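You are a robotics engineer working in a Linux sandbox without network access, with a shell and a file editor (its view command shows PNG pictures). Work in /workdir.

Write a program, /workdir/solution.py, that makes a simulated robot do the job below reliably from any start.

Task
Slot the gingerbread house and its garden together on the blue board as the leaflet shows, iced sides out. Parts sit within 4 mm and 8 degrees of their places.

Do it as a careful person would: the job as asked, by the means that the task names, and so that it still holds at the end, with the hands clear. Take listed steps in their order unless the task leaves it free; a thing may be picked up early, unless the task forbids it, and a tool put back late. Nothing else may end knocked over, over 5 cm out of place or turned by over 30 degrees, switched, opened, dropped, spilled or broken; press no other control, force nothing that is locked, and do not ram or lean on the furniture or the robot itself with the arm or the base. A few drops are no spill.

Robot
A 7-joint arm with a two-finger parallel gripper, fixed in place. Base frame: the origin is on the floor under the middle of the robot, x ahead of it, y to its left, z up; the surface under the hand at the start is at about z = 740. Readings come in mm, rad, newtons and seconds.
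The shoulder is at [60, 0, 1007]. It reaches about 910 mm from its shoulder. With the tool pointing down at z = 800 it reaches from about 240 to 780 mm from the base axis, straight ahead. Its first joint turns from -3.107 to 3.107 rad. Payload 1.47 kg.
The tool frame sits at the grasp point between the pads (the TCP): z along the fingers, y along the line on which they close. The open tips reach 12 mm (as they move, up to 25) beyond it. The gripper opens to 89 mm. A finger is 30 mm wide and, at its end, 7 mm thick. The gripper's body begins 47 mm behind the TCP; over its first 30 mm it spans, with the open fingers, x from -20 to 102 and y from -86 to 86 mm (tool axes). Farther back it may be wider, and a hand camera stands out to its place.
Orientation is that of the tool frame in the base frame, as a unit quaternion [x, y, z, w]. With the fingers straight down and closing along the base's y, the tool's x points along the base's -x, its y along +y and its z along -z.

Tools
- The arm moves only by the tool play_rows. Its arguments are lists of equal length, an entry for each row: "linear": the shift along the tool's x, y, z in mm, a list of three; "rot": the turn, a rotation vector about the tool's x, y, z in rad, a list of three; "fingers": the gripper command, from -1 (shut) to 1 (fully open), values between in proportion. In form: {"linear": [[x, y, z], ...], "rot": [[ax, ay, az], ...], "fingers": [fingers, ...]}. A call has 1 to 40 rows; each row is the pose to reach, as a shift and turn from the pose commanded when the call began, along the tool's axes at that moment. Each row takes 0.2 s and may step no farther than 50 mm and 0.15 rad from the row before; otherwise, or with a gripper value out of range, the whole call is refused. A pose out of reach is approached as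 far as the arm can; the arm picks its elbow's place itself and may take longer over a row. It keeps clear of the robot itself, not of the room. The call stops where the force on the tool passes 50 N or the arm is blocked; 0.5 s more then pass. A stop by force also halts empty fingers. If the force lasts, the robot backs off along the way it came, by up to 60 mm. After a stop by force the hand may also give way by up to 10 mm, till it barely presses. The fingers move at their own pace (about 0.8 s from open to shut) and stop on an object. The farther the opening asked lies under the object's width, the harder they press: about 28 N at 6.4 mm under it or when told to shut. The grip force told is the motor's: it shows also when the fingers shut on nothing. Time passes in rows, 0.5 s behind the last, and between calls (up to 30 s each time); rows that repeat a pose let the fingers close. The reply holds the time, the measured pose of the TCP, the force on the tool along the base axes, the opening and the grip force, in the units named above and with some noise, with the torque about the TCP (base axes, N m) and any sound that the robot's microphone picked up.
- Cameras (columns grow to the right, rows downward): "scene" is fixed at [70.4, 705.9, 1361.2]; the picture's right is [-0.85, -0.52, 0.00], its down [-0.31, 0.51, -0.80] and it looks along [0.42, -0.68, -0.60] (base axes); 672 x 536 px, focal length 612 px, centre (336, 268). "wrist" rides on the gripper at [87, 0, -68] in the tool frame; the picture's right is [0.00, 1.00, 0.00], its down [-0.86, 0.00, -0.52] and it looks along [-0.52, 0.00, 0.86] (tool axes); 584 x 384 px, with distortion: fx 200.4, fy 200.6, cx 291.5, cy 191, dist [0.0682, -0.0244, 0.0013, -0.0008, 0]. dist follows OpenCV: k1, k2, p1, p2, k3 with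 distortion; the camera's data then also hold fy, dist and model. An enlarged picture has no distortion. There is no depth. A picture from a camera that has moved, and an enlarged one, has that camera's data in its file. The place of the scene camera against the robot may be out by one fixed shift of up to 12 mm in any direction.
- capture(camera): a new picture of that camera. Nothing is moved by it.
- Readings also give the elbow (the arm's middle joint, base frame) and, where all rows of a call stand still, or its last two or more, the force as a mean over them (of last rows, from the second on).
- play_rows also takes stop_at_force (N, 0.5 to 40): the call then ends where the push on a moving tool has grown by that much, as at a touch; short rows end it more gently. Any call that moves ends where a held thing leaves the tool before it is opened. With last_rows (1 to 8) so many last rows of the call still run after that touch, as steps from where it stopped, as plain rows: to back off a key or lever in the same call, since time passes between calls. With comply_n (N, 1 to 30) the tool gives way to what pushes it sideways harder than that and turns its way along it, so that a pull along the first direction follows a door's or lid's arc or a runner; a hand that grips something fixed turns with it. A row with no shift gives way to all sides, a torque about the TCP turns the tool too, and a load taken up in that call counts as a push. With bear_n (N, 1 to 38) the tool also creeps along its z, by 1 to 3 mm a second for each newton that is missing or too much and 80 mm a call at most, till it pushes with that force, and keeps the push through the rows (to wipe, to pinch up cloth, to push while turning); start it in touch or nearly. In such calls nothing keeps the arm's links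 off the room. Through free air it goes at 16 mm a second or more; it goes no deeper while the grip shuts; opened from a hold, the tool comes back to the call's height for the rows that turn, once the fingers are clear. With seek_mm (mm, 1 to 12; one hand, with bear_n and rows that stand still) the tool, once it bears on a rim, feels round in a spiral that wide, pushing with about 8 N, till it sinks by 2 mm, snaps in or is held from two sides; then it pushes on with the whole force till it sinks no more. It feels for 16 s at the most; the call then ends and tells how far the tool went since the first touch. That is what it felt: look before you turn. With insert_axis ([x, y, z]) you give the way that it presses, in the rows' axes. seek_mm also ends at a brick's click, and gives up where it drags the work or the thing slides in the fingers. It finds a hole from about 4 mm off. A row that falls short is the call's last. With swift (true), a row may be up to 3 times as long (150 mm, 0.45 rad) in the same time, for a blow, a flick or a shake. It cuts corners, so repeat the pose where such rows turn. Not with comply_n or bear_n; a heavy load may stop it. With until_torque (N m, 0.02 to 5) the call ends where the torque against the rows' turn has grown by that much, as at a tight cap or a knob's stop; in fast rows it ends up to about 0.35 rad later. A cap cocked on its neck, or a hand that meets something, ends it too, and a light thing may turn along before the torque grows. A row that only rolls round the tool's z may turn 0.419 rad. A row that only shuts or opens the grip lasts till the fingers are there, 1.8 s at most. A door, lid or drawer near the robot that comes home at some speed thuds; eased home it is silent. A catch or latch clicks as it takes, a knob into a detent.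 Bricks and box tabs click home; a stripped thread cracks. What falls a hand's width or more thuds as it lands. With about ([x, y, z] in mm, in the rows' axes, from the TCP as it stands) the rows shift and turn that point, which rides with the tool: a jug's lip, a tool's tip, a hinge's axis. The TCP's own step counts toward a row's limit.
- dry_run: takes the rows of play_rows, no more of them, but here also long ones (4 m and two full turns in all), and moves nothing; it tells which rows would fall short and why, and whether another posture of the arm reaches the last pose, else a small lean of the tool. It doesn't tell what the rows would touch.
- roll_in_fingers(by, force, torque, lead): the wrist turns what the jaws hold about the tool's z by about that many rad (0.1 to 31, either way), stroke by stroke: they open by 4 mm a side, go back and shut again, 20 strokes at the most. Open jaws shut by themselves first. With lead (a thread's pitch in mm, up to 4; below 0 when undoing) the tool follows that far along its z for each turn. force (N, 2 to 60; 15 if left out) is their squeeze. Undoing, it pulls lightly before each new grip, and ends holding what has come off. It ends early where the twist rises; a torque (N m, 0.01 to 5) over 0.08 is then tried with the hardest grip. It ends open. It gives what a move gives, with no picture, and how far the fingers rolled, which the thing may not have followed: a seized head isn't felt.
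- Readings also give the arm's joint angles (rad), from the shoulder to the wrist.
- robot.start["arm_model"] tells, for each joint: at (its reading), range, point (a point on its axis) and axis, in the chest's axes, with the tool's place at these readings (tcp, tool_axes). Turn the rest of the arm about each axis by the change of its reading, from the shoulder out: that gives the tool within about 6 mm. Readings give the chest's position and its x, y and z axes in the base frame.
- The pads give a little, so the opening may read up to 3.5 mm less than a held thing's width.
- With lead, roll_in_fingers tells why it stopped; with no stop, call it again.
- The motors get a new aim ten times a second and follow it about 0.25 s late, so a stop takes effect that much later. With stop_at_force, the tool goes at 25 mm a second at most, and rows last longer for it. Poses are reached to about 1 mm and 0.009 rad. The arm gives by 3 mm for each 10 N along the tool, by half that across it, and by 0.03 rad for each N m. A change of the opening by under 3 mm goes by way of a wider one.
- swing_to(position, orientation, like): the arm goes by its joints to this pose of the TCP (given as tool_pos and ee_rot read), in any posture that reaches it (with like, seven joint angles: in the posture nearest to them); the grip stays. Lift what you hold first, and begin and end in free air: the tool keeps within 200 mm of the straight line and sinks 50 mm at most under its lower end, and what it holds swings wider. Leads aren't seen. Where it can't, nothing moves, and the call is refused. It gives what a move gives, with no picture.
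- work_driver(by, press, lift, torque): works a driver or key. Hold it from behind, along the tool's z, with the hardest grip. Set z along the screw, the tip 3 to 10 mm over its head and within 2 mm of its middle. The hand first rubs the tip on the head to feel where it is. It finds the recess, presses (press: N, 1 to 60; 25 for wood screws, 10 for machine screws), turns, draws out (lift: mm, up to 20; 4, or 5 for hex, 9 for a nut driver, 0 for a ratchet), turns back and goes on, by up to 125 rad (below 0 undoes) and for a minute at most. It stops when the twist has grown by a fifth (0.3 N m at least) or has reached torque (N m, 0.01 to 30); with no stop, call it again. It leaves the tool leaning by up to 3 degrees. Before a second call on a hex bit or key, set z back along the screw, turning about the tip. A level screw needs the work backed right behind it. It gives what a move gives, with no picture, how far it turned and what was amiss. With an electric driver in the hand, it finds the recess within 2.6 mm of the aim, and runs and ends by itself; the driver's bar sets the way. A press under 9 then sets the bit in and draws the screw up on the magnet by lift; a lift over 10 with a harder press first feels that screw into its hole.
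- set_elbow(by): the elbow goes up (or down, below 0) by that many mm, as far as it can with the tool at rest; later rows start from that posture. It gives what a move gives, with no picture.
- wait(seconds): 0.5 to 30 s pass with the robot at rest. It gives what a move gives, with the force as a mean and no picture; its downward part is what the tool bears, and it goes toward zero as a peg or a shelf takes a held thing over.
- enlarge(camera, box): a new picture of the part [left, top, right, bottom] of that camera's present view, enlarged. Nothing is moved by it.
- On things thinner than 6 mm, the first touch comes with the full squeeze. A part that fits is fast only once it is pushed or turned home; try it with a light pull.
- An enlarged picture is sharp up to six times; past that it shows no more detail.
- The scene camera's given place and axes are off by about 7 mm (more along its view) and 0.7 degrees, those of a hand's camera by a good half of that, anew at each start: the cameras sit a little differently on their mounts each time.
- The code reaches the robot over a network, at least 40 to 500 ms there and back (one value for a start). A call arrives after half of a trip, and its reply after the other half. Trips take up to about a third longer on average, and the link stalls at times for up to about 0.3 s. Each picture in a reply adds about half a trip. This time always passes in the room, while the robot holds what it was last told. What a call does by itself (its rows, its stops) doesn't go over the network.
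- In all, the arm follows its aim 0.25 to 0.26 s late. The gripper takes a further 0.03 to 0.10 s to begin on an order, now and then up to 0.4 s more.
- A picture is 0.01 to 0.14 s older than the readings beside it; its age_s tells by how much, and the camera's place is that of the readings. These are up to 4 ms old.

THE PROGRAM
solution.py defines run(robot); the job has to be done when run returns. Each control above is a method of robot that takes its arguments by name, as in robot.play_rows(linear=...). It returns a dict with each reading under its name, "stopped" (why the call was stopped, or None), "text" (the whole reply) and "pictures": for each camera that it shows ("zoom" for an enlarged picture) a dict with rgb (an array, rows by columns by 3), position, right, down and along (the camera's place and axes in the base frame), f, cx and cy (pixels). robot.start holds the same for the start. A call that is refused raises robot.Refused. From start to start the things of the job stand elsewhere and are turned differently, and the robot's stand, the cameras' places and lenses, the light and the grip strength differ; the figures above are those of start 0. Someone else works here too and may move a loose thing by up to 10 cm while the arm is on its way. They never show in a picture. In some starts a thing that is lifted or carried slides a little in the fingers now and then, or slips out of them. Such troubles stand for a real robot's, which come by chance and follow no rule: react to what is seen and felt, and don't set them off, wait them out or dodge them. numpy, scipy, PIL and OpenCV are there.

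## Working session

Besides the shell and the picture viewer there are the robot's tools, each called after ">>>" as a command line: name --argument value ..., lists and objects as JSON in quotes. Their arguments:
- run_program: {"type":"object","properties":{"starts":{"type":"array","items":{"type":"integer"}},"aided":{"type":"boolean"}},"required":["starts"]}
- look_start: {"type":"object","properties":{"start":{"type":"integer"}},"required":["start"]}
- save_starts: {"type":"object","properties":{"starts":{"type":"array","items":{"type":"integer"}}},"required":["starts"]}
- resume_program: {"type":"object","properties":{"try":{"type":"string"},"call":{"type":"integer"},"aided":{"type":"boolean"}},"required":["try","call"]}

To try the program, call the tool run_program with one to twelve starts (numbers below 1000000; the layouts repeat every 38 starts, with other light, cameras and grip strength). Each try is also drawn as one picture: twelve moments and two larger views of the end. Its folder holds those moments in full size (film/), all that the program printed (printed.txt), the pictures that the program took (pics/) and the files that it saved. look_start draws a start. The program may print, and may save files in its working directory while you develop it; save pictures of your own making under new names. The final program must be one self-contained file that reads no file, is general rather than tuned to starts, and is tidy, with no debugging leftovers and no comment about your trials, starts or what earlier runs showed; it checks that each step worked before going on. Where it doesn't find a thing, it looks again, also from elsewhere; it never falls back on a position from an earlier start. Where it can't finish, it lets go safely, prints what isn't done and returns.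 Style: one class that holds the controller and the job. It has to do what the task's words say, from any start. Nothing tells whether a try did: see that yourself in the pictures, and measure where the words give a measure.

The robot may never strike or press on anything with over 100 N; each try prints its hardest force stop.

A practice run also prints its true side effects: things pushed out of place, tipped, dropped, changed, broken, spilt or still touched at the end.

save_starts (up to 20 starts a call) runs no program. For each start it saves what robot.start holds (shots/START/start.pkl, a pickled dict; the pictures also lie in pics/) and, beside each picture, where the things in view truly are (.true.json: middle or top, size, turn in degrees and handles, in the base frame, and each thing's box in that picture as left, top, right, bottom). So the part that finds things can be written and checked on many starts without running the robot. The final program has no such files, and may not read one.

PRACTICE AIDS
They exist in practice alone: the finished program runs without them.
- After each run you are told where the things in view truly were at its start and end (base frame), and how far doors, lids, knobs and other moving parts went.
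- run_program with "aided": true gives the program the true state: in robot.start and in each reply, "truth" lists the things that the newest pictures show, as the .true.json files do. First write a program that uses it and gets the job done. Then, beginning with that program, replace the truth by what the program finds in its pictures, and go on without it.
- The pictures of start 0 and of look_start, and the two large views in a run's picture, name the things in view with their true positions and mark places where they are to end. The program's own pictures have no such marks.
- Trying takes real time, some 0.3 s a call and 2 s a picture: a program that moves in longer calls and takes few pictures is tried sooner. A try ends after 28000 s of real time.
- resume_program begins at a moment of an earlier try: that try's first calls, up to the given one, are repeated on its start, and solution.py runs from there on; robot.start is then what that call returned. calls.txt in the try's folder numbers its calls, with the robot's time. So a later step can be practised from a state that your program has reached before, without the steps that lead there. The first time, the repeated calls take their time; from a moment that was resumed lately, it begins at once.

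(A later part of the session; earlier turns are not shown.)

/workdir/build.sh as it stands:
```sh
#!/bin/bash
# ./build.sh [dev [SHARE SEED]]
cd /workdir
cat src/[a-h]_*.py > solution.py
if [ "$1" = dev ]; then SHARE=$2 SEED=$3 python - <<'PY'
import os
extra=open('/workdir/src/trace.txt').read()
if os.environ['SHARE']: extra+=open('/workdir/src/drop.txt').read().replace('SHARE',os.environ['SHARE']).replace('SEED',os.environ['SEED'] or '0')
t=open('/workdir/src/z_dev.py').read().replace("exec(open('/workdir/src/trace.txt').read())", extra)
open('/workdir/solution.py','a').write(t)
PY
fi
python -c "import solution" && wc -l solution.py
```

```bash
cd /workdir && sed -n 420,810p src/h_job.py
```

```text
            return False
        before, thing.pose, thing.base = thing.pose, found, None
        self.carry_along(thing, before)
        self.note_ground(thing)
        return True

    def find(self, views, kind):
        """Adds one more thing of a kind, if it shows in the views."""
        thing = make_thing(kind, np.eye(4))
        known, self.things = self.things, [*self.things, thing, *rack_parts(thing)]
        if not self.locate(views, thing):
            self.things = known
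        return self.things is not known

    def find_all(self, views, kinds):
        """Finds things of these kinds, with more rounds of views as long as some are missing. Returns those."""
        for more in SURVEYS:
            if kinds:
                seen = views if views and more is SURVEYS[0] else list(self.survey(*more))
                kinds = [kind for kind in kinds if not self.find(seen, kind)]
        return kinds

    def require(self, views, kinds):
        if missing := self.find_all(views, kinds):
            raise RuntimeError(f"the {' and the '.join(missing)} can't be found")

    def calibrate(self, views):
        """Finds where the hand's camera really sits, and with that the board, the known racks and the table."""
        bases = [thing for thing in self.things if not is_part(thing)]
        wholes = [grouped(base, self.riders(base)) for base in bases]
        for whole in wholes:
            whole.pose = shift(*whole.pose[:3, 3]) @ turn("z", bearing_of(whole.pose[:, 0]))
        free = [loose(self.mount, (4, 4, 8, 0.6, 0.6, 0.6), np.eye(4))]
        free += [loose(whole, (20, 20, 20, 0.1, 0.1, 3)) for whole in wholes]
        fit(views, free, [thing for thing in self.things if thing.kind == "leaflet"], 16)
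        if wholes[0].support < 0.6:
            raise RuntimeError("the board didn't show as it should")
        self.table = wholes[0].pose[2, 3] - 12
        for base, whole in zip(bases, wholes):
            before, base.pose = base.pose, whole.pose
            base.pose[2, 3] = self.table + (12 if base is self.board else 10)
            self.carry_along(base, before)

    def calibrate_tripod(self, views):
        """Finds where the room's camera really stands, from the board and the racks."""
        wholes = [grouped(base, self.riders(base)) for base in self.things if not is_part(base)]
        for chosen, doubt in ((wholes[:1], 40), (wholes, 8)):
            free = [loose(self.tripod, (10, 10, 12, 0.7, 0.7, 0.7))] + [loose(whole, [0.01] * 6) for whole in chosen]
            fit(views, free, wholes, doubt)
        self.tripod.trusted = wholes[0].support > 0.7

    def get_bearings(self):
        views, side_views = [], []
        self.things, self.tripod.trusted = [], True
        for view in self.survey(*SURVEYS[0]):
            views.append(view)
            side_views += self.side_views()
        self.things += filter(None, [find_leaflet(views, self.table)])
        self.require(views, ["board"])
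        self.board = self.things[-1]
        corners = apply(self.board.pose, box_corners(np.array([[(-110, -80, 0), (110, 80, 0)]])))
        close = [self.look(corners, slanted(self.board.pose[:3, 3], bearing, slope), 300)
                 for bearing, slope in ((-90, 0.6), (0, 0.6), (90, 0.6), (180, 0.05))]
        self.calibrate(views + close)
        self.require(views, list(SLOTS))
        self.calibrate(views + close)
        self.calibrate_tripod(side_views)
        self.find_all(views, ["roof", "roof", "lollipop", "lollipop"])

    def examine_base(self, base):
        """Measures the board or a rack from above. Returns the views."""
        views, riders = [self.look(extent(base, 35), UP, 300)], self.riders(base)
        whole = grouped(base, riders)
        fit(views, [loose(whole, (10, 10, 0.3, 0.05, 0.05, 5))], without(self.things, [base, *riders]), 12)
        before, base.pose, base.latest = base.pose, whole.pose, whole.latest
        self.carry_along(base, before)
        return views

    def examine(self, thing):
        """Measures a part from close by: from two sides, unless it stands untouched in a rack. Returns the views."""
        homeward = np.r_[unit(self.model.points[1, :2] - thing.pose[:2, 3]), 0]
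        if thing.kind == "lollipop":
            toward, along = UP, thing.pose[:3, 2]
        else:
            face = (thing.pose @ plate_frame(thing.kind))[:3, 1]
            toward = along = UP + face * np.sign(face @ (UP + 0.25 * homeward))
        across = unit(np.cross(along + 0.1 * homeward, UP))
        racked = thing.base and thing.base is not self.board and not (thing.lost or thing.handled)
        points = extent(thing, 35 if thing.base or thing.lost else 15)
        views = [self.look(points, unit(toward) + aside * across) for aside in ((0,) if racked else (-0.45, 0.45))]
        spread = ANYHOW if thing.kind == "lollipop" else STANDING if racked else LET_GO
        self.measure(views, thing.base, [loose(thing, spread)], 6)
        if thing.kind == "lollipop" and not thing.base:
            rolled = fit_lollipop(views, thing.pose[:3, 3], without(self.things, [thing]), self.table)
            if rolled.support > thing.support:
                thing.pose, thing.support, thing.latest = rolled.pose, rolled.support, rolled.latest
        return views

    def search(self, views, thing):
        """Looks from all sides at the spots where some views suggest a part. Tells whether it was found there."""
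        known, size = without(self.things, [thing]), np.ptp(bounds(thing.mesh), axis=0).max()
        for spot in likely_spots(views, thing, known, self.table):
            points = spot + box_corners(np.array([[(-1, -1, -0.3), (1, 1, 0.3)]])) * (25 + size / 2)
            close = [self.look(points, slanted(spot, bearing, 0.7)) for bearing in (135, 45, -45, -135)]
            found = (fit_lollipop(close, spot, known, self.table) if thing.kind == "lollipop"
                     else fit_plate(close, thing, spot, known, self.table))
            if found.support > 0.55:
                thing.pose, thing.base = found.pose, None
                self.note_ground(thing)
                return True
        return False

    def track_down(self, thing):
        """Finds a lost thing again: where it was, else anywhere on the table."""
        views = self.examine(thing) if is_part(thing) else self.examine_base(thing)
        found = thing.latest > 0.65
        for more in SURVEYS:
            if found:
                break
            latest = list(self.survey(*more))
            views += latest
            if is_part(thing):
                found = self.search(views, thing)
            elif self.locate(latest, thing):
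                self.examine_base(thing)
                found = thing.latest > 0.65
        if not found:
            raise RuntimeError(f"the {thing.kind} can't be found")
        thing.lost = False

    def check_icing(self, view, thing):
        """Turns the pose of a part round if its iced side isn't the one supposed."""
        if HANDLING[thing.kind].symmetry == 360:
            share, area = icing_share(view, thing, self.things)
            if area > 300 and (share > 0.012) != (thing.pose[:3, 1] @ (camera(view) - thing.pose)[:3, 3] < 0):
                thing.pose = thing.pose @ turn("z", 180)

    def inspect(self, thing):
        """Measures a part that is to be taken. Returns the views."""
        if thing.lost:
            self.track_down(thing)
        views = self.examine(thing)
        if thing.base:
            thing.base.lost = thing.latest < 0.6
        self.expect(thing, 0.6 if thing.base else 0.45)
        self.check_icing(views[0], thing)
        return views

    # ------------------------------------------------------------ handling

    def pick(self, thing, views, plan):
        thing.handled = True
        self.swing(plan.pick.top, plan.pick.joints)
        self.set_fingers(plan.grasp.opening)
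        self.come_down(plan.pick.hover)
        views = views + [self.picture(extent(thing, 15))]
        self.measure(views, None, [loose(thing, STANDING)], 3)
        if thing.base:
            thing.base.lost = thing.latest < 0.45
        self.expect(thing, 0.45)
        grasp = grasps(thing, rescue=True)[plan.index]
        thing.failed_grips.append(grasp.grip)       # until the part is lifted
        contact = self.tool @ inverse(views[-1].tool) @ grasp.tool
        hover, close = (shift(*grasp.lift * share) @ contact @ grasp.back for share in (1, 0.1))
        self.follow([hover, close, contact], (10, 5, 2), stop_at_force=5)
        if gap_between(self.aim, contact)[0] > 2.5:
            self.withdraw(self.aim @ grasp.back, hover)
            raise RuntimeError(f"the fingers met something on the way to the {thing.kind}")
        standing = grasp.tool @ grasp.grip
        if grasp.sink:
            self.follow([shift(*-grasp.sink * standing[:3, 2]) @ contact], 1, stop_at_force=2)
            grasp.grip = inverse(self.aim) @ contact @ grasp.grip
        self.set_fingers(max(grasp.width - GENTLE, NARROWEST_GENTLE) if thing.kind == "door" else 0.0)
        if self.reply["gripper_force"] < 1.5 or not grasp.width / 2 < self.reply["grip_width"] < grasp.width + 3:
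            self.set_fingers(grasp.opening)
            self.withdraw(self.aim @ grasp.back, hover)
            raise RuntimeError(f"the fingers didn't shut on the {thing.kind}")
        self.source = SimpleNamespace(base=thing.base, goal=standing, put=plan.pick, grasp=grasp,
                                      width=self.reply["grip_width"])
        self.held, self.grip, self.target, thing.base = thing, grasp.grip, plan, None
        self.withdraw(shift(*grasp.lift) @ contact)
        thing.failed_grips.pop()

    def shove(self, thing, plan):
        """Pushes a part along with the shut fingers, until it meets something at the most."""
        self.swing(plan.top, plan.joints)
        self.set_fingers(0.0)
        self.come_down(plan.hover)
        self.follow([plan.start, shift(*plan.way) @ plan.start], 4, stop_at_force=4)
        thing.pose, thing.lost = shift(*(self.tool - plan.start)[:2, 3]) @ thing.pose, True
        self.withdraw(shift(*3 * UP - 5 * unit(plan.way)) @ self.aim)

    def let_go(self, plan, place, *way_out):
        self.held.pose, self.held.base = place, plan.base
        self.held = self.grip = None
        self.set_fingers(plan.grasp.release)
        self.withdraw(*(stop @ plan.grasp.back for stop in (self.aim, *way_out)))

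    def lay_down(self, plan):
        """Lowers the held part at a plan's goal until it touches, and lets it go."""
        contact = plan.goal @ inverse(self.grip)
        up = uphill(contact)
        self.swing(plan.put.top, plan.put.joints)
        self.come_down(shift(*60 * up) @ contact)
        self.follow([shift(*15 * up) @ contact, contact], (5, 2), stop_at_force=3)
        self.held.lost = True
        self.let_go(plan, plan.goal, shift(*60 * up) @ contact)

    def mates(self, kind):
        """The placed parts that a kind of part slots into, with their places."""
        return [(thing, STEPS[step][1]) for step, thing in self.placed.items() if thing.kind == HANDLING[kind].mate]

    def line_up(self, base, seat):
        """Measures the held part, which may have slid, against a seat in the board or a rack.

        Returns the part's goal and the pose to command for it.
        """
        thing, mates = self.held, self.mates(self.held.kind) if base is self.board else []
        thing.pose = self.tool @ self.grip
        points = np.r_[extent(thing, 8), extent(make_thing(thing.kind, base.pose @ seat), 45)]
        view = self.picture(points)
        views = self.side_views(points) + [view]
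        thing.pose = view.tool @ self.grip
        downward = -uphill(view.tool)
        slid = (self.grip - self.source.grasp.grip)[:3, 3] @ view.tool[:3, :3].T @ downward
        shift_fit(views, thing, self.things, np.outer(np.arange(-2 * round(slid / 2) - 2, 36 - slid, 2), downward), 1)
        spread = ((2, 0.5, 2, 2, 8, 2) if base is not self.board
                  else (1, 0.3, 1, 1, 1, 1) if thing.kind in ("roof", "lollipop") else (1, 0.3, 1, 0.3, 1, 0.3))
        self.measure(views, base, [loose(thing, spread, view.tool)] + [loose(mate, SEATED) for mate, _ in mates], 5)
        self.grip = inverse(view.tool) @ thing.pose
        self.expect(base, 0.65 if base is self.board else 0.4)
        if thing.support < 0.3:
            raise RuntimeError(f"the {thing.kind} doesn't show in the fingers as it should")
        goal = base.pose @ seat
        drifts = [mate_drift(mate, base.pose @ place, goal) for mate, place in mates]
        if thing.kind != "door" and drifts:
            goal = shift(*np.mean(drifts, axis=0)) @ goal
        return goal, self.tool @ inverse(view.tool) @ goal @ inverse(self.grip)

    def slot_in(self, plan):
        """Takes the held part to a plan's goal in the board or a rack, and lets it go once it is in."""
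        thing, handling, base = self.held, HANDLING[self.held.kind], plan.base
        seat, home = inverse(base.pose) @ plan.goal, handling.home if base is self.board else 7
        self.swing(plan.put.top, plan.put.joints)
        goal, contact = self.line_up(base, seat)
        self.come_down(shift(*entry_offsets(thing.kind, goal)[-1]) @ contact)
        for aside in FEELING:
            goal, contact = self.line_up(base, seat)
            axis, contact = goal[:3, 2], shift(*goal[:3, :2] @ aside) @ contact
            entry, hover = (shift(*offset) @ contact for offset in entry_offsets(thing.kind, goal))
            slid = max(0, axis @ (contact[:3, 3] - (goal @ inverse(self.source.grasp.grip))[:3, 3]))
            way = [hover, entry] + [shift(*axis * depth) @ contact for depth in (handling.entry - 5, 5, -1 - slid)]
            self.follow(way, (5, 3, 2, 5, 1.5), stop_at_force=handling.push)
            way_out = [stop for stop in (entry, hover) if (stop - self.tool)[:3, 3] @ axis > 0]
            if (self.tool - contact)[:3, 3] @ axis > home:
                contact = self.line_up(base, seat)[1]
            if (self.tool - contact)[:3, 3] @ axis <= home:
                return self.let_go(plan, goal, *way_out)
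            self.glide(way_out, 8)
        raise RuntimeError(f"the {thing.kind} wouldn't go in")

    def put_back(self):
        """Returns the held part to where it was taken from, to be gripped in another way next time."""
        self.held.failed_grips.append(self.source.grasp.grip)
        self.withdraw()
        if self.source.base and self.source.base is not self.board:
            try:
                return self.slot_in(self.source)
            except RuntimeError as trouble:
                print("Putting it back:", trouble)
                self.withdraw()
        if self.held:
            self.lay_down(self.source)

    # ------------------------------------------------------------ the steps

    def fetch(self, step):
        """Picks up a part for a step, by way of the table and a rack if need be. Returns the plan for it."""
        kind, place = STEPS[step]
        if sum(thing.kind == kind for thing in self.things) < sum(each == kind for each, _ in STEPS[:step + 1]):
            self.find_all([], [kind])
        spare = [thing for thing in without(self.things, self.placed.values()) if thing.kind == kind]
        for thing in sorted(spare, key=lambda thing: not thing.handled):
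            for _ in range(4):
                views = self.inspect(thing)
                plan = self.plan_move(thing, place)
                if plan is None:
                    if thing.base or not (plan := self.plan_shove(thing)):
                        break
                    self.shove(thing, plan)
                    continue
                self.pick(thing, views, plan)
                if plan.base is self.board:
                    return plan
                if plan.base:
                    self.slot_in(plan)
                else:
                    self.lay_down(plan)
        raise RuntimeError(f"no {kind} can be reached")

    def sits(self, step, thing):
        """Looks whether a part sits in the place of a step; when in doubt, from a second side too."""
        views = []
        for aside in (0, 1):
            place = self.board.pose @ STEPS[step][1]
            outward = {"roof": 0.3 * place[:3, 2], "lollipop": -self.board.pose[:3, 1]}.get(thing.kind, -place[:3, 1])
            points = np.r_[extent(make_thing(thing.kind, place), 10), extent(self.board, 0)]
            view = self.look(points, UP + 0.8 * outward + 0.5 * aside * unit(np.cross(outward, UP)), 280)
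            views += self.side_views(points) + [view]
            thing.pose = turned_like(thing.kind, place, thing.pose)
            shift_fit(views, thing, self.things, seating_errors(thing.kind, place), 2.5)
            mates = [loose(mate, SEATED) for mate, _ in self.mates(thing.kind)]
            self.measure(views, self.board, [loose(thing, LET_GO)] + mates, 5)
            self.expect(self.board, 0.65)
            if thing.support > 0.55:
                self.check_icing(view, thing)
            distance, angle = misfit(thing, self.board.pose @ STEPS[step][1])
            if thing.support > 0.55 and distance < 3.5 + aside / 2 and angle < 7 + aside:
                return True
        thing.lost = thing.support < 0.55
        return False

    def do_step(self, step):
        kind = STEPS[step][0]
        for thing in without(self.riders(self.board), self.placed.values()):
            if thing.kind == kind and self.sits(step, thing):
                break
        else:
            plan, thing = self.fetch(step), self.held
            self.slot_in(plan)
            if not self.sits(step, thing):
                raise RuntimeError(f"the {kind} doesn't sit in its place")
        self.placed[step] = thing

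    def review(self):
        """Looks at the whole from two sides, and takes the parts that no longer sit off the list of placed ones."""
        points = np.r_[extent(self.board, 0), extent(self.board, -40) + 140 * UP]
        views = [self.look(points, UP + 0.7 * side * self.board.pose[:3, :2].sum(axis=1), 300) for side in (1, -1)]
        self.measure(views, self.board, [loose(thing, LET_GO) for thing in self.placed.values()], 4)
        self.expect(self.board, 0.65)
        doubtful = [step for step, thing in self.placed.items()
                    if thing.support < 0.55 or misfit(thing, self.board.pose @ STEPS[step][1])[0] > 3.5]
        for step in doubtful:
            if not self.sits(step, self.placed[step]):
                del self.placed[step]

    def clear_hand(self):
        if self.held:
            self.put_back()
        self.withdraw()

    def persist(self, name, action, *arguments):
        """Does something; as long as it goes wrong, sets things right and tries again. Tells whether it worked."""
        for _ in range(TRIES):
            try:
                self.clear_hand()
                for thing in self.things:
                    if thing.lost:
                        self.track_down(thing)
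                action(*arguments)
                return True
            except (RuntimeError, ValueError, IndexError, cv2.error, self.robot.Refused) as trouble:
                print(f"{name}: {trouble}")
        return False

    def missing(self):
        return [step for step in range(len(STEPS)) if step not in self.placed]

    def build(self):
        going = self.persist("Looking round", self.get_bearings)
        for _ in range(3):
            if going and self.missing():
                going = (all(self.persist(f"Part {step + 1}", self.do_step, step) for step in self.missing())
                         and self.persist("Looking it over", self.review))
        if self.missing():
            for thing in self.things:
                thing.lost = False
            self.persist("Letting go", self.clear_hand)
            print("Not in place:", ", ".join(STEPS[step][0] for step in self.missing()))
        else:
            print("The house and its garden stand.")


def run(robot):
    HouseBuilder(robot).build()
```

```bash
cd /workdir && cat src/g_steps.py; cat src/b_kit.py
```

```text
# ---------------------------------------------------------------- the leaflet's steps, and how to hold each part

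STEPS = [
    ("wall", shift(-70, 22) @ turn("z", -90)),
    ("wall", shift(10, 22) @ turn("z", 90)),
    ("gable", shift(-30, -18)),
    ("gable", shift(-30, 62) @ turn("z", 180)),
    ("door", shift(-30, -26.5)),
    ("ridge", shift(-30, 22, 80) @ turn("z", 90)),
    ("roof", shift(-30 - PEG[0], 22, PEG[1]) @ turn("y", -SLOPE)),
    ("roof", shift(-30 + PEG[0], 22, PEG[1]) @ turn("y", SLOPE)),
    ("short tree", shift(86, 35)),
    ("tall tree", shift(86, 35) @ turn("z", 90)),
    ("lollipop", shift(-66, -68, STICK_LENGTH)),
    ("lollipop", shift(6, -68, STICK_LENGTH)),
    ("fence", shift(76, -66)),
]

# width, opening: between the pads, holding it and clear of it. tips: height of the fingertips on the part.
# entry: height over its place at which it first meets something. home: the height from which it drops home by itself.
# push: the most that it is pushed with. symmetry: the turn that leaves it the same. mate: what else it slots into.
Handling = namedtuple("Handling", "width opening tips entry home push symmetry mate")
HANDLING = {
    "wall": Handling(7, 21, 40, 12, 7, 10, 360, None),
    "gable": Handling(7, 21, 60, 68, 20, 10, 360, "wall"),
    "door": Handling(30, 38, 18.5, 12, 6, 6, 360, "gable"),
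    "ridge": Handling(7, 21, 27, 20, 3.5, 10, 180, "gable"),
    "roof": Handling(21, 33, 10.5, 13.5, 3.5, 5, 180, "gable"),
    "short tree": Handling(7, 21, 25, 12, 7, 10, 180, None),
    "tall tree": Handling(7, 21, 64, 60, 20, 8, 180, "short tree"),
    "lollipop": Handling(2 * BALL_RADIUS, 33, 0, 16, 8, 4, 15, None),
    "fence": Handling(7, 21, 16, 12, 7, 10, 360, None),
}

# Where a part can be let go: in the board or a rack or, with no base, on the table.
Goal = namedtuple("Goal", "pose cost base")

# Where a plate is guided as it goes in: from what height, over what length, and with how much play.
GUIDES = {"wall": (0, 10, 1), "gable": (35, 33, 2), "ridge": (6, 11, 1.8), "short tree": (0, 10, 1),
          "tall tree": (31, 27, 1.8), "fence": (0, 10, 1)}

# Opposite edges by which a flat part can be held: their distance, the room that the fingers may be given, the
# closing line's turn from x, and points (x, z) midway between them.
OUTSIDE, IN_SLOT = (11, 4), (2,)
EDGES = {
    "wall": [(68, OUTSIDE, 90, [(0, 34), (-20, 34), (20, 34), (-54, 34), (54, 34)]),
             (71, IN_SLOT, 0, [(0, 44), (0, 54)]),
             (13.5, IN_SLOT, 0, list(product((-51.25, 51.25), (44, 54))))],
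    "gable": [(71, IN_SLOT, 0, [(0, 15), (0, 23), (0, 27)]),
              (15.5, IN_SLOT, 0, list(product((-52.25, 52.25), (15, 23, 27))))],
    "door": [(30, OUTSIDE, 0, [(0, 7), (0, 16), (0, 24), (0, 31)]), (50, OUTSIDE, 90, [(0, 25)])],
    "ridge": [(24, (12,), 0, [(0, 48), (0, 54)]), (68, OUTSIDE, 90, [(0, 34)]),
              (36, OUTSIDE, 90, [(-32, 18), (32, 18)])],
    "roof": [(76, OUTSIDE, 0, [(0, 0), (0, -25), (0, 25), (0, -50), (0, 50)])],
    "short tree": [(52, (12,), 0, [(0, 30)]), (60, OUTSIDE, 0, [(0, 7)]), (60, OUTSIDE, 90, [(-10, 30), (10, 30)])],
    "tall tree": [(52, (12,), 0, [(0, 30)]), (60, OUTSIDE, 0, [(0, 7)]), (40, (14, 6), 0, [(0, 52)])],
    "fence": [(72, OUTSIDE, 0, [(0, 10), (0, 20), (0, 26)]),
              (40, OUTSIDE, 90, [(-27, 20), (-9, 20), (9, 20), (27, 20)])],
}


def pinch(tilt, pad_x, pad_z=25.0):
    """The tool pointing down, tilted about its closing line (camera up), with a point of its pads at the origin."""
    return turn("y", tilt) @ DOWN @ shift(-pad_x, 0, -pad_z)


def uphill(tool):
    """The steepest way up between the pads."""
    return unit(UP - tool[2, 1] * tool[:3, 1])


def face_holds(kind, face):
    """Yields holds on a plate's two faces from all round its rim; face is a set of points that fills its outline."""
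    for angle, aside, depth in product(range(0, 360, 15), (0, -18, 18, -36, 36), (26, 14)):
        axes = shift(*face.mean(axis=0)) @ turn("y", angle) @ shift(aside)
        x, _, z = apply(inverse(axes), face).T
        z = z[np.abs(x) < 15]
        if len(z) and (z > z.max() - depth).sum() > 50:
            cost = np.hypot(aside, z.max() - depth) / 40 + 10 / depth + 8 * (kind == "door")
            yield axes @ shift(z=z.max() - depth) @ pinch(0, 0), cost, 7, 17, 0


def edge_holds(kind, face):
    """Yields holds on opposite edges of a plate, with the fingertips a small gap short of its far face."""
    for width, rooms, angle, points in EDGES[kind]:
        leans = product(range(0, 61, 15), (0, -12, 12, -24, 24) if rooms is OUTSIDE else (0,))
        for (x, z), side, yaw, (tilt, roll), gap in product(points, (-90, 90), (-90, 90), leans, (-4, 1, 2.2)):
            across, deep = np.abs(turn("z", roll)[:2, :2]) @ (width, 7)
            axes = shift(x, 0, z) @ turn("y", angle) @ turn("x", side) @ turn("z", yaw) @ turn("x", roll)
            tool = axes @ shift(z=gap - deep / 2) @ pinch(tilt, -16 * (tilt > 0), tip_depth(across))
            cost = 1 + np.linalg.norm((x, 0, z) - face.mean(axis=0)) / 30 + max(gap / 4, 2 * gap - 2) + abs(roll) / 8
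            yield from ((tool, cost + 3 / room, across, across + room, 14) for room in rooms if across + room <= WIDEST)


@lru_cache
def rescue_holds(kind):
    """Holds on a flat part that has fallen, in its own frame: (tool, cost, width, opening, way back along the tool)."""
    frame = plate_frame(kind)
    face = np.insert(lattice((-70, -70), (70, 110), 2).reshape(-1, 2), 1, 0, axis=1)
    face = face[cast(moved(MESHES[kind], inverse(frame)), (0, 9000, 0), face - (0, 9000, 0))[0] < np.inf]
    return [(frame @ tool, *rest) for tool, *rest in [*face_holds(kind, face), *edge_holds(kind, face)]]


def untwisted(thing):
    """A part's pose; that of a lollipop is spun about its stick, till its y is level."""
    if thing.kind != "lollipop":
        return thing.pose
    tilt = np.degrees(np.arccos(np.clip(thing.pose[2, 2], -1, 1)))
    return shift(*thing.pose[:3, 3]) @ turn("z", bearing_of(thing.pose[:, 2])) @ turn("y", tilt)


def grasps(thing, rescue):
    """The ways to grip a part as it stands; for a rescue also those that only do to set it down elsewhere."""
    handling, at, found = HANDLING[thing.kind], untwisted(thing), []

    def add(tool, cost, width=handling.width, opening=handling.opening, back=0, seat=at, lift=None, twin_cost=0.0,
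            sink=0):
        release = min(opening, handling.opening) if lift is None else opening
        lift = (seat[:3, 2] if seat[2, 2] > 0.7 else UP) if lift is None else lift
        for each, extra in ((tool, 0.0), (tool @ turn("z", 180), twin_cost)):
            found.append(SimpleNamespace(tool=each, grip=inverse(each) @ seat, width=width, opening=opening,
                                         release=release, lift=60 * lift, back=shift(z=-back), cost=cost + extra,
                                         sink=sink))

    if thing.kind == "lollipop":
        ball = shift(*at[:3, 3]) @ turn("z", bearing_of(at[:, 2]))
        for skew, tilt in product((-12, 12, *range(-75, 90, 25), 90, -120, 120, -150, 150, 180), range(-48, 57, 8)):
            # In a tight spot the ball is taken nearer to the pads' corners.
            for outward, opening in ((0, 33), (3, 28)):
                hold = pinch(tilt, -(9.7 + outward) * np.sign(tilt), 18.7 + outward - 2 * (tilt == 0))
                add(ball @ turn("z", skew) @ hold, abs(skew) / 25 * (at[2, 2] <= 0.7) + 2 * outward, opening=opening)
        # Where the ball lies against something: by the stick, or with one finger higher than the other.
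        for along, tilt in product((24, 31, 38), (0, -12, 12, -24, 24)):
            stick = pose(apply(at, (0, 0, -along)), ball[:3, :3])
            add(stick @ pinch(tilt, -10 * np.sign(tilt), 21.5 + abs(tilt) / 12), 4, 5, 12)
        for skew, roll in product((0, -12, 12, -25, 25), (-14, 14)):
            add(ball @ turn("z", skew) @ turn("x", roll) @ pinch(0, 0, 21.6), 6 + abs(skew) / 25, opening=29)
    elif thing.kind == "roof":
        # The sweet on the roof is short, so the fingertips sink on beside it until they touch.
        leans = ((0, 0, 0), (12, -8, 1.5), (24, -11.5, 1.7), (35, -12.5, 2))
        for yaw, (tilt, pad_x, rise) in product(range(0, 360, 15), leans):
            add(at @ turn("z", yaw) @ shift(z=handling.tips + rise) @ pinch(tilt, pad_x), tilt / 8, sink=6)
    elif thing.kind == "door":
        for (tilt, rise), short in product(((17, 0), (24, 2), (31, 4), (38, 7)), (0, 1.2)):
            add(at @ shift(0, 3.5 - short, handling.tips + rise) @ turn("z", 90) @ pinch(-tilt, -16),
                rise / 4 + 2 * short, twin_cost=1.0)
    else:
        # A plate beyond the arm's upright reach is tipped toward it, within the play of its rails.
        for tip, tilt, rise in product((0, -4, 4, -8, 8, -11, 11, -13, 13), (0, -10, 10, -20, 20, -30, 30),
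                                       (0, 5, 10) if thing.kind == "wall" else (0,)):
            seat = at @ shift(z=5) @ turn("x", tip) @ shift(z=-5)
            add(seat @ shift(-0.2 * tilt, 0, handling.tips + rise + 0.27 * abs(tilt)) @ pinch(tilt, 0),
                abs(tilt) / 40 + rise / 10 + abs(tip) / 3, seat=seat,
                opening=handling.opening + 2 * thing.mesh.edges[..., 2].max() * np.sin(np.radians(abs(tip))))
    if rescue and thing.kind in EDGES:
        for tool, cost, width, opening, back in rescue_holds(thing.kind):
            add(at @ tool, 2 + cost, width, opening, back, lift=uphill(at @ tool))
    return found


def shoves(points, bearing, table):
    """Yields poses of the shut hand just behind some points, to push them in one direction, each with a cost."""
    axes = shift(*points[:, :2].mean(axis=0), table) @ turn("z", bearing)
    points = apply(inverse(axes), points)
    for aside, yaw, tilt, roll in product((0, -15, 15, -30, 30), range(0, 360, 45), (0, 20, 40), (0, -20, 20)):
        lane = points[np.abs(points[:, 1] - aside) < 6]
        if len(lane):
            tool = turn("z", yaw) @ turn("x", roll) @ pinch(tilt, 0)
            tips = apply(tool, list(product((-16, 16), (-7, 7), [tip_depth(0)])))
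            rear, front = lane[(lane @ (1, 0, -0.2)).argmin()], tips[(tips @ (1, 0, -0.01)).argmax()]
            start = np.array([rear[0] - 6, aside, max(rear[2] - 4, 2)]) - front
            yield axes @ shift(*start) @ tool, abs(aside) / 15


def rests(kind):
    """The poses in which a part lies on level ground round the origin, with its foot toward +x."""
    if kind == "roof":
        return [np.eye(4)]
    if kind == "lollipop":
        return [shift(z=BALL_RADIUS) @ turn("y", -81) @ turn("z", 180)]
    middle = bounds(MESHES[kind]).mean(axis=0)
    return [shift(z=3.5) @ turn("y", -90) @ turn("z", yaw) @ shift(*-middle) for yaw in (90, -90)]


def as_it_lies(thing):
    """A part turned as it is, but on level ground round the origin."""
    rotation = untwisted(thing)[:3, :3]
    points = thing.mesh.edges[:, 0] @ rotation.T
    return pose(-np.r_[points[:, :2].mean(axis=0), points[:, 2].min()], rotation)


def tipped(mesh, rest, bearing, angle):
    """A pose in which a mesh lies on the ground, raised about its farthest edge in one direction."""
    axes = turn("z", bearing)
    x, _, z = apply(inverse(axes) @ rest, mesh.edges[:, 0]).T
    hinge = axes @ shift(x[z < z.min() + 4].max(), 0, z.min())
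    return hinge @ turn("y", angle) @ inverse(hinge) @ rest


def seats(kind):
    """The poses, against its place, in which a part can be let go, each with a cost.

    Beyond the arm's upright reach a plate goes in tipped, as deep as the play lets it, and slides home by itself.
    """
    found = [(np.eye(4), 0.0)]
    if kind in GUIDES:
        start, length, play = GUIDES[kind]
        for tip in (-3, 3, -5, 5, -7, 7, -9, 9):
            depth = min(length, 0.9 * play / np.tan(np.radians(abs(tip))))
            pivot = start + depth / 2
            found.append((shift(z=pivot + length - depth) @ turn("x", tip) @ shift(z=-pivot), abs(tip)))
    return [(seat @ turn("z", yaw), cost) for seat, cost in found for yaw in range(0, 360, HANDLING[kind].symmetry)]


def entry_offsets(kind, seat):
    """From a part's seat to its entry, and on to where it hovers; the door hovers clear of the gable."""
    entry = HANDLING[kind].entry
    return [seat[:3, :3] @ stop for stop in ((0, 0, entry + 3), (0, -6 * (kind == "door"), entry + 14))]


def lean(tools):
    """Degrees between a tool's z and straight down."""
    return np.degrees(np.arccos(np.clip(-tools[..., 2, 2], -1, 1)))


def turned_like(kind, place, model):
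    """Of the poses that a part's symmetry makes the same as one pose, that which is turned most like another."""
    return min((place @ turn("z", yaw) for yaw in range(0, 360, HANDLING[kind].symmetry)),
               key=lambda each: gap_between(each, model)[1])


def seating_errors(kind, place):
    """The likely offsets of a part that was let go at a place: it may stick on its way in, and a lollipop may lean."""
    leans = [apply(turn("z", bearing), (4, 0, 0)) for bearing in range(0, 360, 60) if kind == "lollipop"]
    return [height * place[:3, 2] for height in np.arange(0, HANDLING[kind].entry + 4, 3)] + leans


def misfit(thing, place):
    """How far (mm, degrees) a part is from a place, taken at its middle. It can't be lower than what bears it."""
    middle, place = bounds(thing.mesh).mean(axis=0), turned_like(thing.kind, place, thing.pose)
    offset, angle = apply(thing.pose, middle) - apply(place, middle), gap_between(thing.pose, place)[1]
    if thing.kind == "lollipop":        # the ball shows best how it leans in its socket
        aside = (thing.pose - place)[:2, 3]
        offset[:2], angle = 0.6 * aside, np.degrees(np.linalg.norm(aside) / STICK_LENGTH)
    return np.linalg.norm([*offset[:2], max(offset[2], 0)]), angle


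def mate_drift(mate, place, goal):
    """How far a placed part is to the side of its place, up where it meets a part that goes to the goal."""
    actual = turned_like(mate.kind, mate.pose, place)
    meeting = (apply(inverse(place), goal[:3, 3])[0], 0, 0.9 * mate.mesh.edges[..., 2].max())
    return np.clip(apply(actual, meeting) - apply(place, meeting), -2, 2) * (1, 1, 0)


# ---------------------------------------------------------------- the kit

SLOPE = 35.0                      # of the roof, degrees
PEG = np.array([37.6, 77.7])      # foot of a gable's peg (x, z)
BALL_RADIUS, STICK_LENGTH = 11.4, 56.5      # the length is taken from the ball's middle


def gable_outline():
    up, out = (np.array([-np.cos(np.radians(SLOPE)), np.sin(np.radians(SLOPE))]),
               np.array([np.sin(np.radians(SLOPE)), np.cos(np.radians(SLOPE))]))
    peg = [tuple(PEG + a * up + b * out) for a, b in
           ((-4.6, 0), (-4.6, 10), (-2.8, 13.5), (2.8, 13.5), (4.6, 10), (4.6, 0))]
    return [(34, 0), (35.5, 3), (35.5, 35), (44.5, 35), (44.5, 3), (46, 0), (60, 0), (60, 62),
            *peg, (6, 99.8), (4.4, 96.5), (4.4, 86)]


def board_mesh():
    parts = [slab(260.5, 190.8, 10.3, 4.9, BLUE)]
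    rails = [(-30, -33.3, 42, 5)]
    for s in (-1, 1):
        rails += [(-30 + s * 18.4, -27.8, 5, 6), (76, -66 + s * 6.5, 56, 5), (76 + s * 39.3, -66, 5, 12),
                  (86 + s * 33.3, 35, 5, 12)]
        for t in (-1, 1):
            rails += [(-30 + s * 40 + t * 6.5, 22, 5, 54), (-30 + s * 40, 22 + t * 61.3, 12, 5),
                      (86 + s * 16.5, 35 + t * 6.5, 15, 5)]
        parts.append(lathe([(9.2, 0), (7.7, 15.8), (3, 15.8), (3, 0)], WHITE, -30 + s * 36, -68, closed=False))
    return join(parts + [block(x, y, length + 0.8, width + 0.8, 0, 12, WHITE, 1.9) for x, y, length, width in rails])


def rack_mesh(slots, sockets=()):
    rails = [block(x, y + s * 7.2, length, 5, 0, 12, WOOD, 2) for _, x, y, length in slots for s in (-1, 1)]
    return join([block(0, 0, 150, 220, -10, 0, WOOD, 2), *rails,
                 *(lathe([(9, 0), (7, 16)], WOOD, x, y) for x, y in sockets)])


def roof_mesh():
    outline = [(0, -60), (38, -60), (38, 60), (0, 60), (0, 45.3), (5.9, 45.3), (5.9, 34.7), (0, 34.7),
               (0, -34.7), (5.9, -34.7), (5.9, -45.3), (0, -45.3)]
    half = loft([[(x, y, z) for x, y in outline] for z in (0, 7)], BISCUIT)
    return join([half, moved(half, turn("z", 180)), lathe([(10.5, 7), (10.3, 19.2), (7.6, 24.2), (3, 26)], RED)])


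def lollipop_mesh():
    """The ball's middle is the origin and the stick points along -z."""
    borders = (167, 153, 125.6, 108.3, 81, 64, 35, 2)
    bands = [lathe([(BALL_RADIUS * np.sin(t), BALL_RADIUS * np.cos(t)) for t in np.radians(np.linspace(low, high, 3))],
                   RED if k % 2 else WHITE, closed=False) for k, (low, high) in enumerate(zip(borders, borders[1:]))]
    stick = lathe([(1, -STICK_LENGTH), (2.1, 1 - STICK_LENGTH), (2.5, 2.5 - STICK_LENGTH), (2.5, -11)], WHITE, sides=10)
    return join([*bands, stick])


TREE_SIDE = [(30, 0), (30, 14), (21, 30), (26, 30), (15, 52), (20, 52)]

# What stands in the racks: (kind, x, y, length of the rails).
SLOTS = {
    "wall rack": [("wall", 0, -90, 54), ("wall", 0, -33, 54), ("gable", 0, 27.5, 54), ("gable", 0, 88, 54)],
    "garden rack": [("door", -53, -90, 24), ("fence", 30, -90, 52), ("ridge", 0, -33, 52),
                    ("short tree", -40, 27, 44), ("tall tree", 40, 27, 44)],
}

MESHES = {
    "board": board_mesh(),
    "wall rack": rack_mesh(SLOTS["wall rack"]),
    "garden rack": rack_mesh(SLOTS["garden rack"], [(-36, 85), (36, 85)]),
    "wall": plate([(58, 0), (58, 68), (46, 68), (44.5, 65), (44.5, 34), (35.5, 34), (35.5, 65), (34, 68)], BISCUIT),
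    "gable": plate(gable_outline(), BISCUIT),
    "ridge": plate([(34, 0), (35.4, 3.5), (35.4, 6), (44.6, 6), (44.6, 3.5), (46, 0), (54, 0), (54, 36), (12, 36),
                    (12, 60), (15, 60), (15, 68)], BISCUIT),
    "door": plate([(14.9, 0.1), *((14.9 * np.cos(t), 35 + 14.9 * np.sin(t)) for t in np.radians(range(0, 90, 15))),
                   (0, 49.9)], RED),
    "fence": plate([(36, 0), (36, 30), (27, 40), (18, 30), (9, 40), (0, 30)], BISCUIT),
    "short tree": plate([*TREE_SIDE, (15, 60), (6, 60), (4.4, 57), (4.4, 30)], GREEN),
    "tall tree": plate([(4.4, 31), (4.4, 3), (6, 0), *TREE_SIDE, (0, 84)], GREEN),
    "roof": roof_mesh(),
    "lollipop": lollipop_mesh(),
}


def plate_frame(kind):
    """A frame in the middle plane of a flat part, with its y across that plane."""
    return shift(z=3.5) @ turn("x", 90) if kind == "roof" else np.eye(4)
```

```bash
cd /workdir && cp -r src src_v6 && ./build.sh dev
```

```text
2085 solution.py
```

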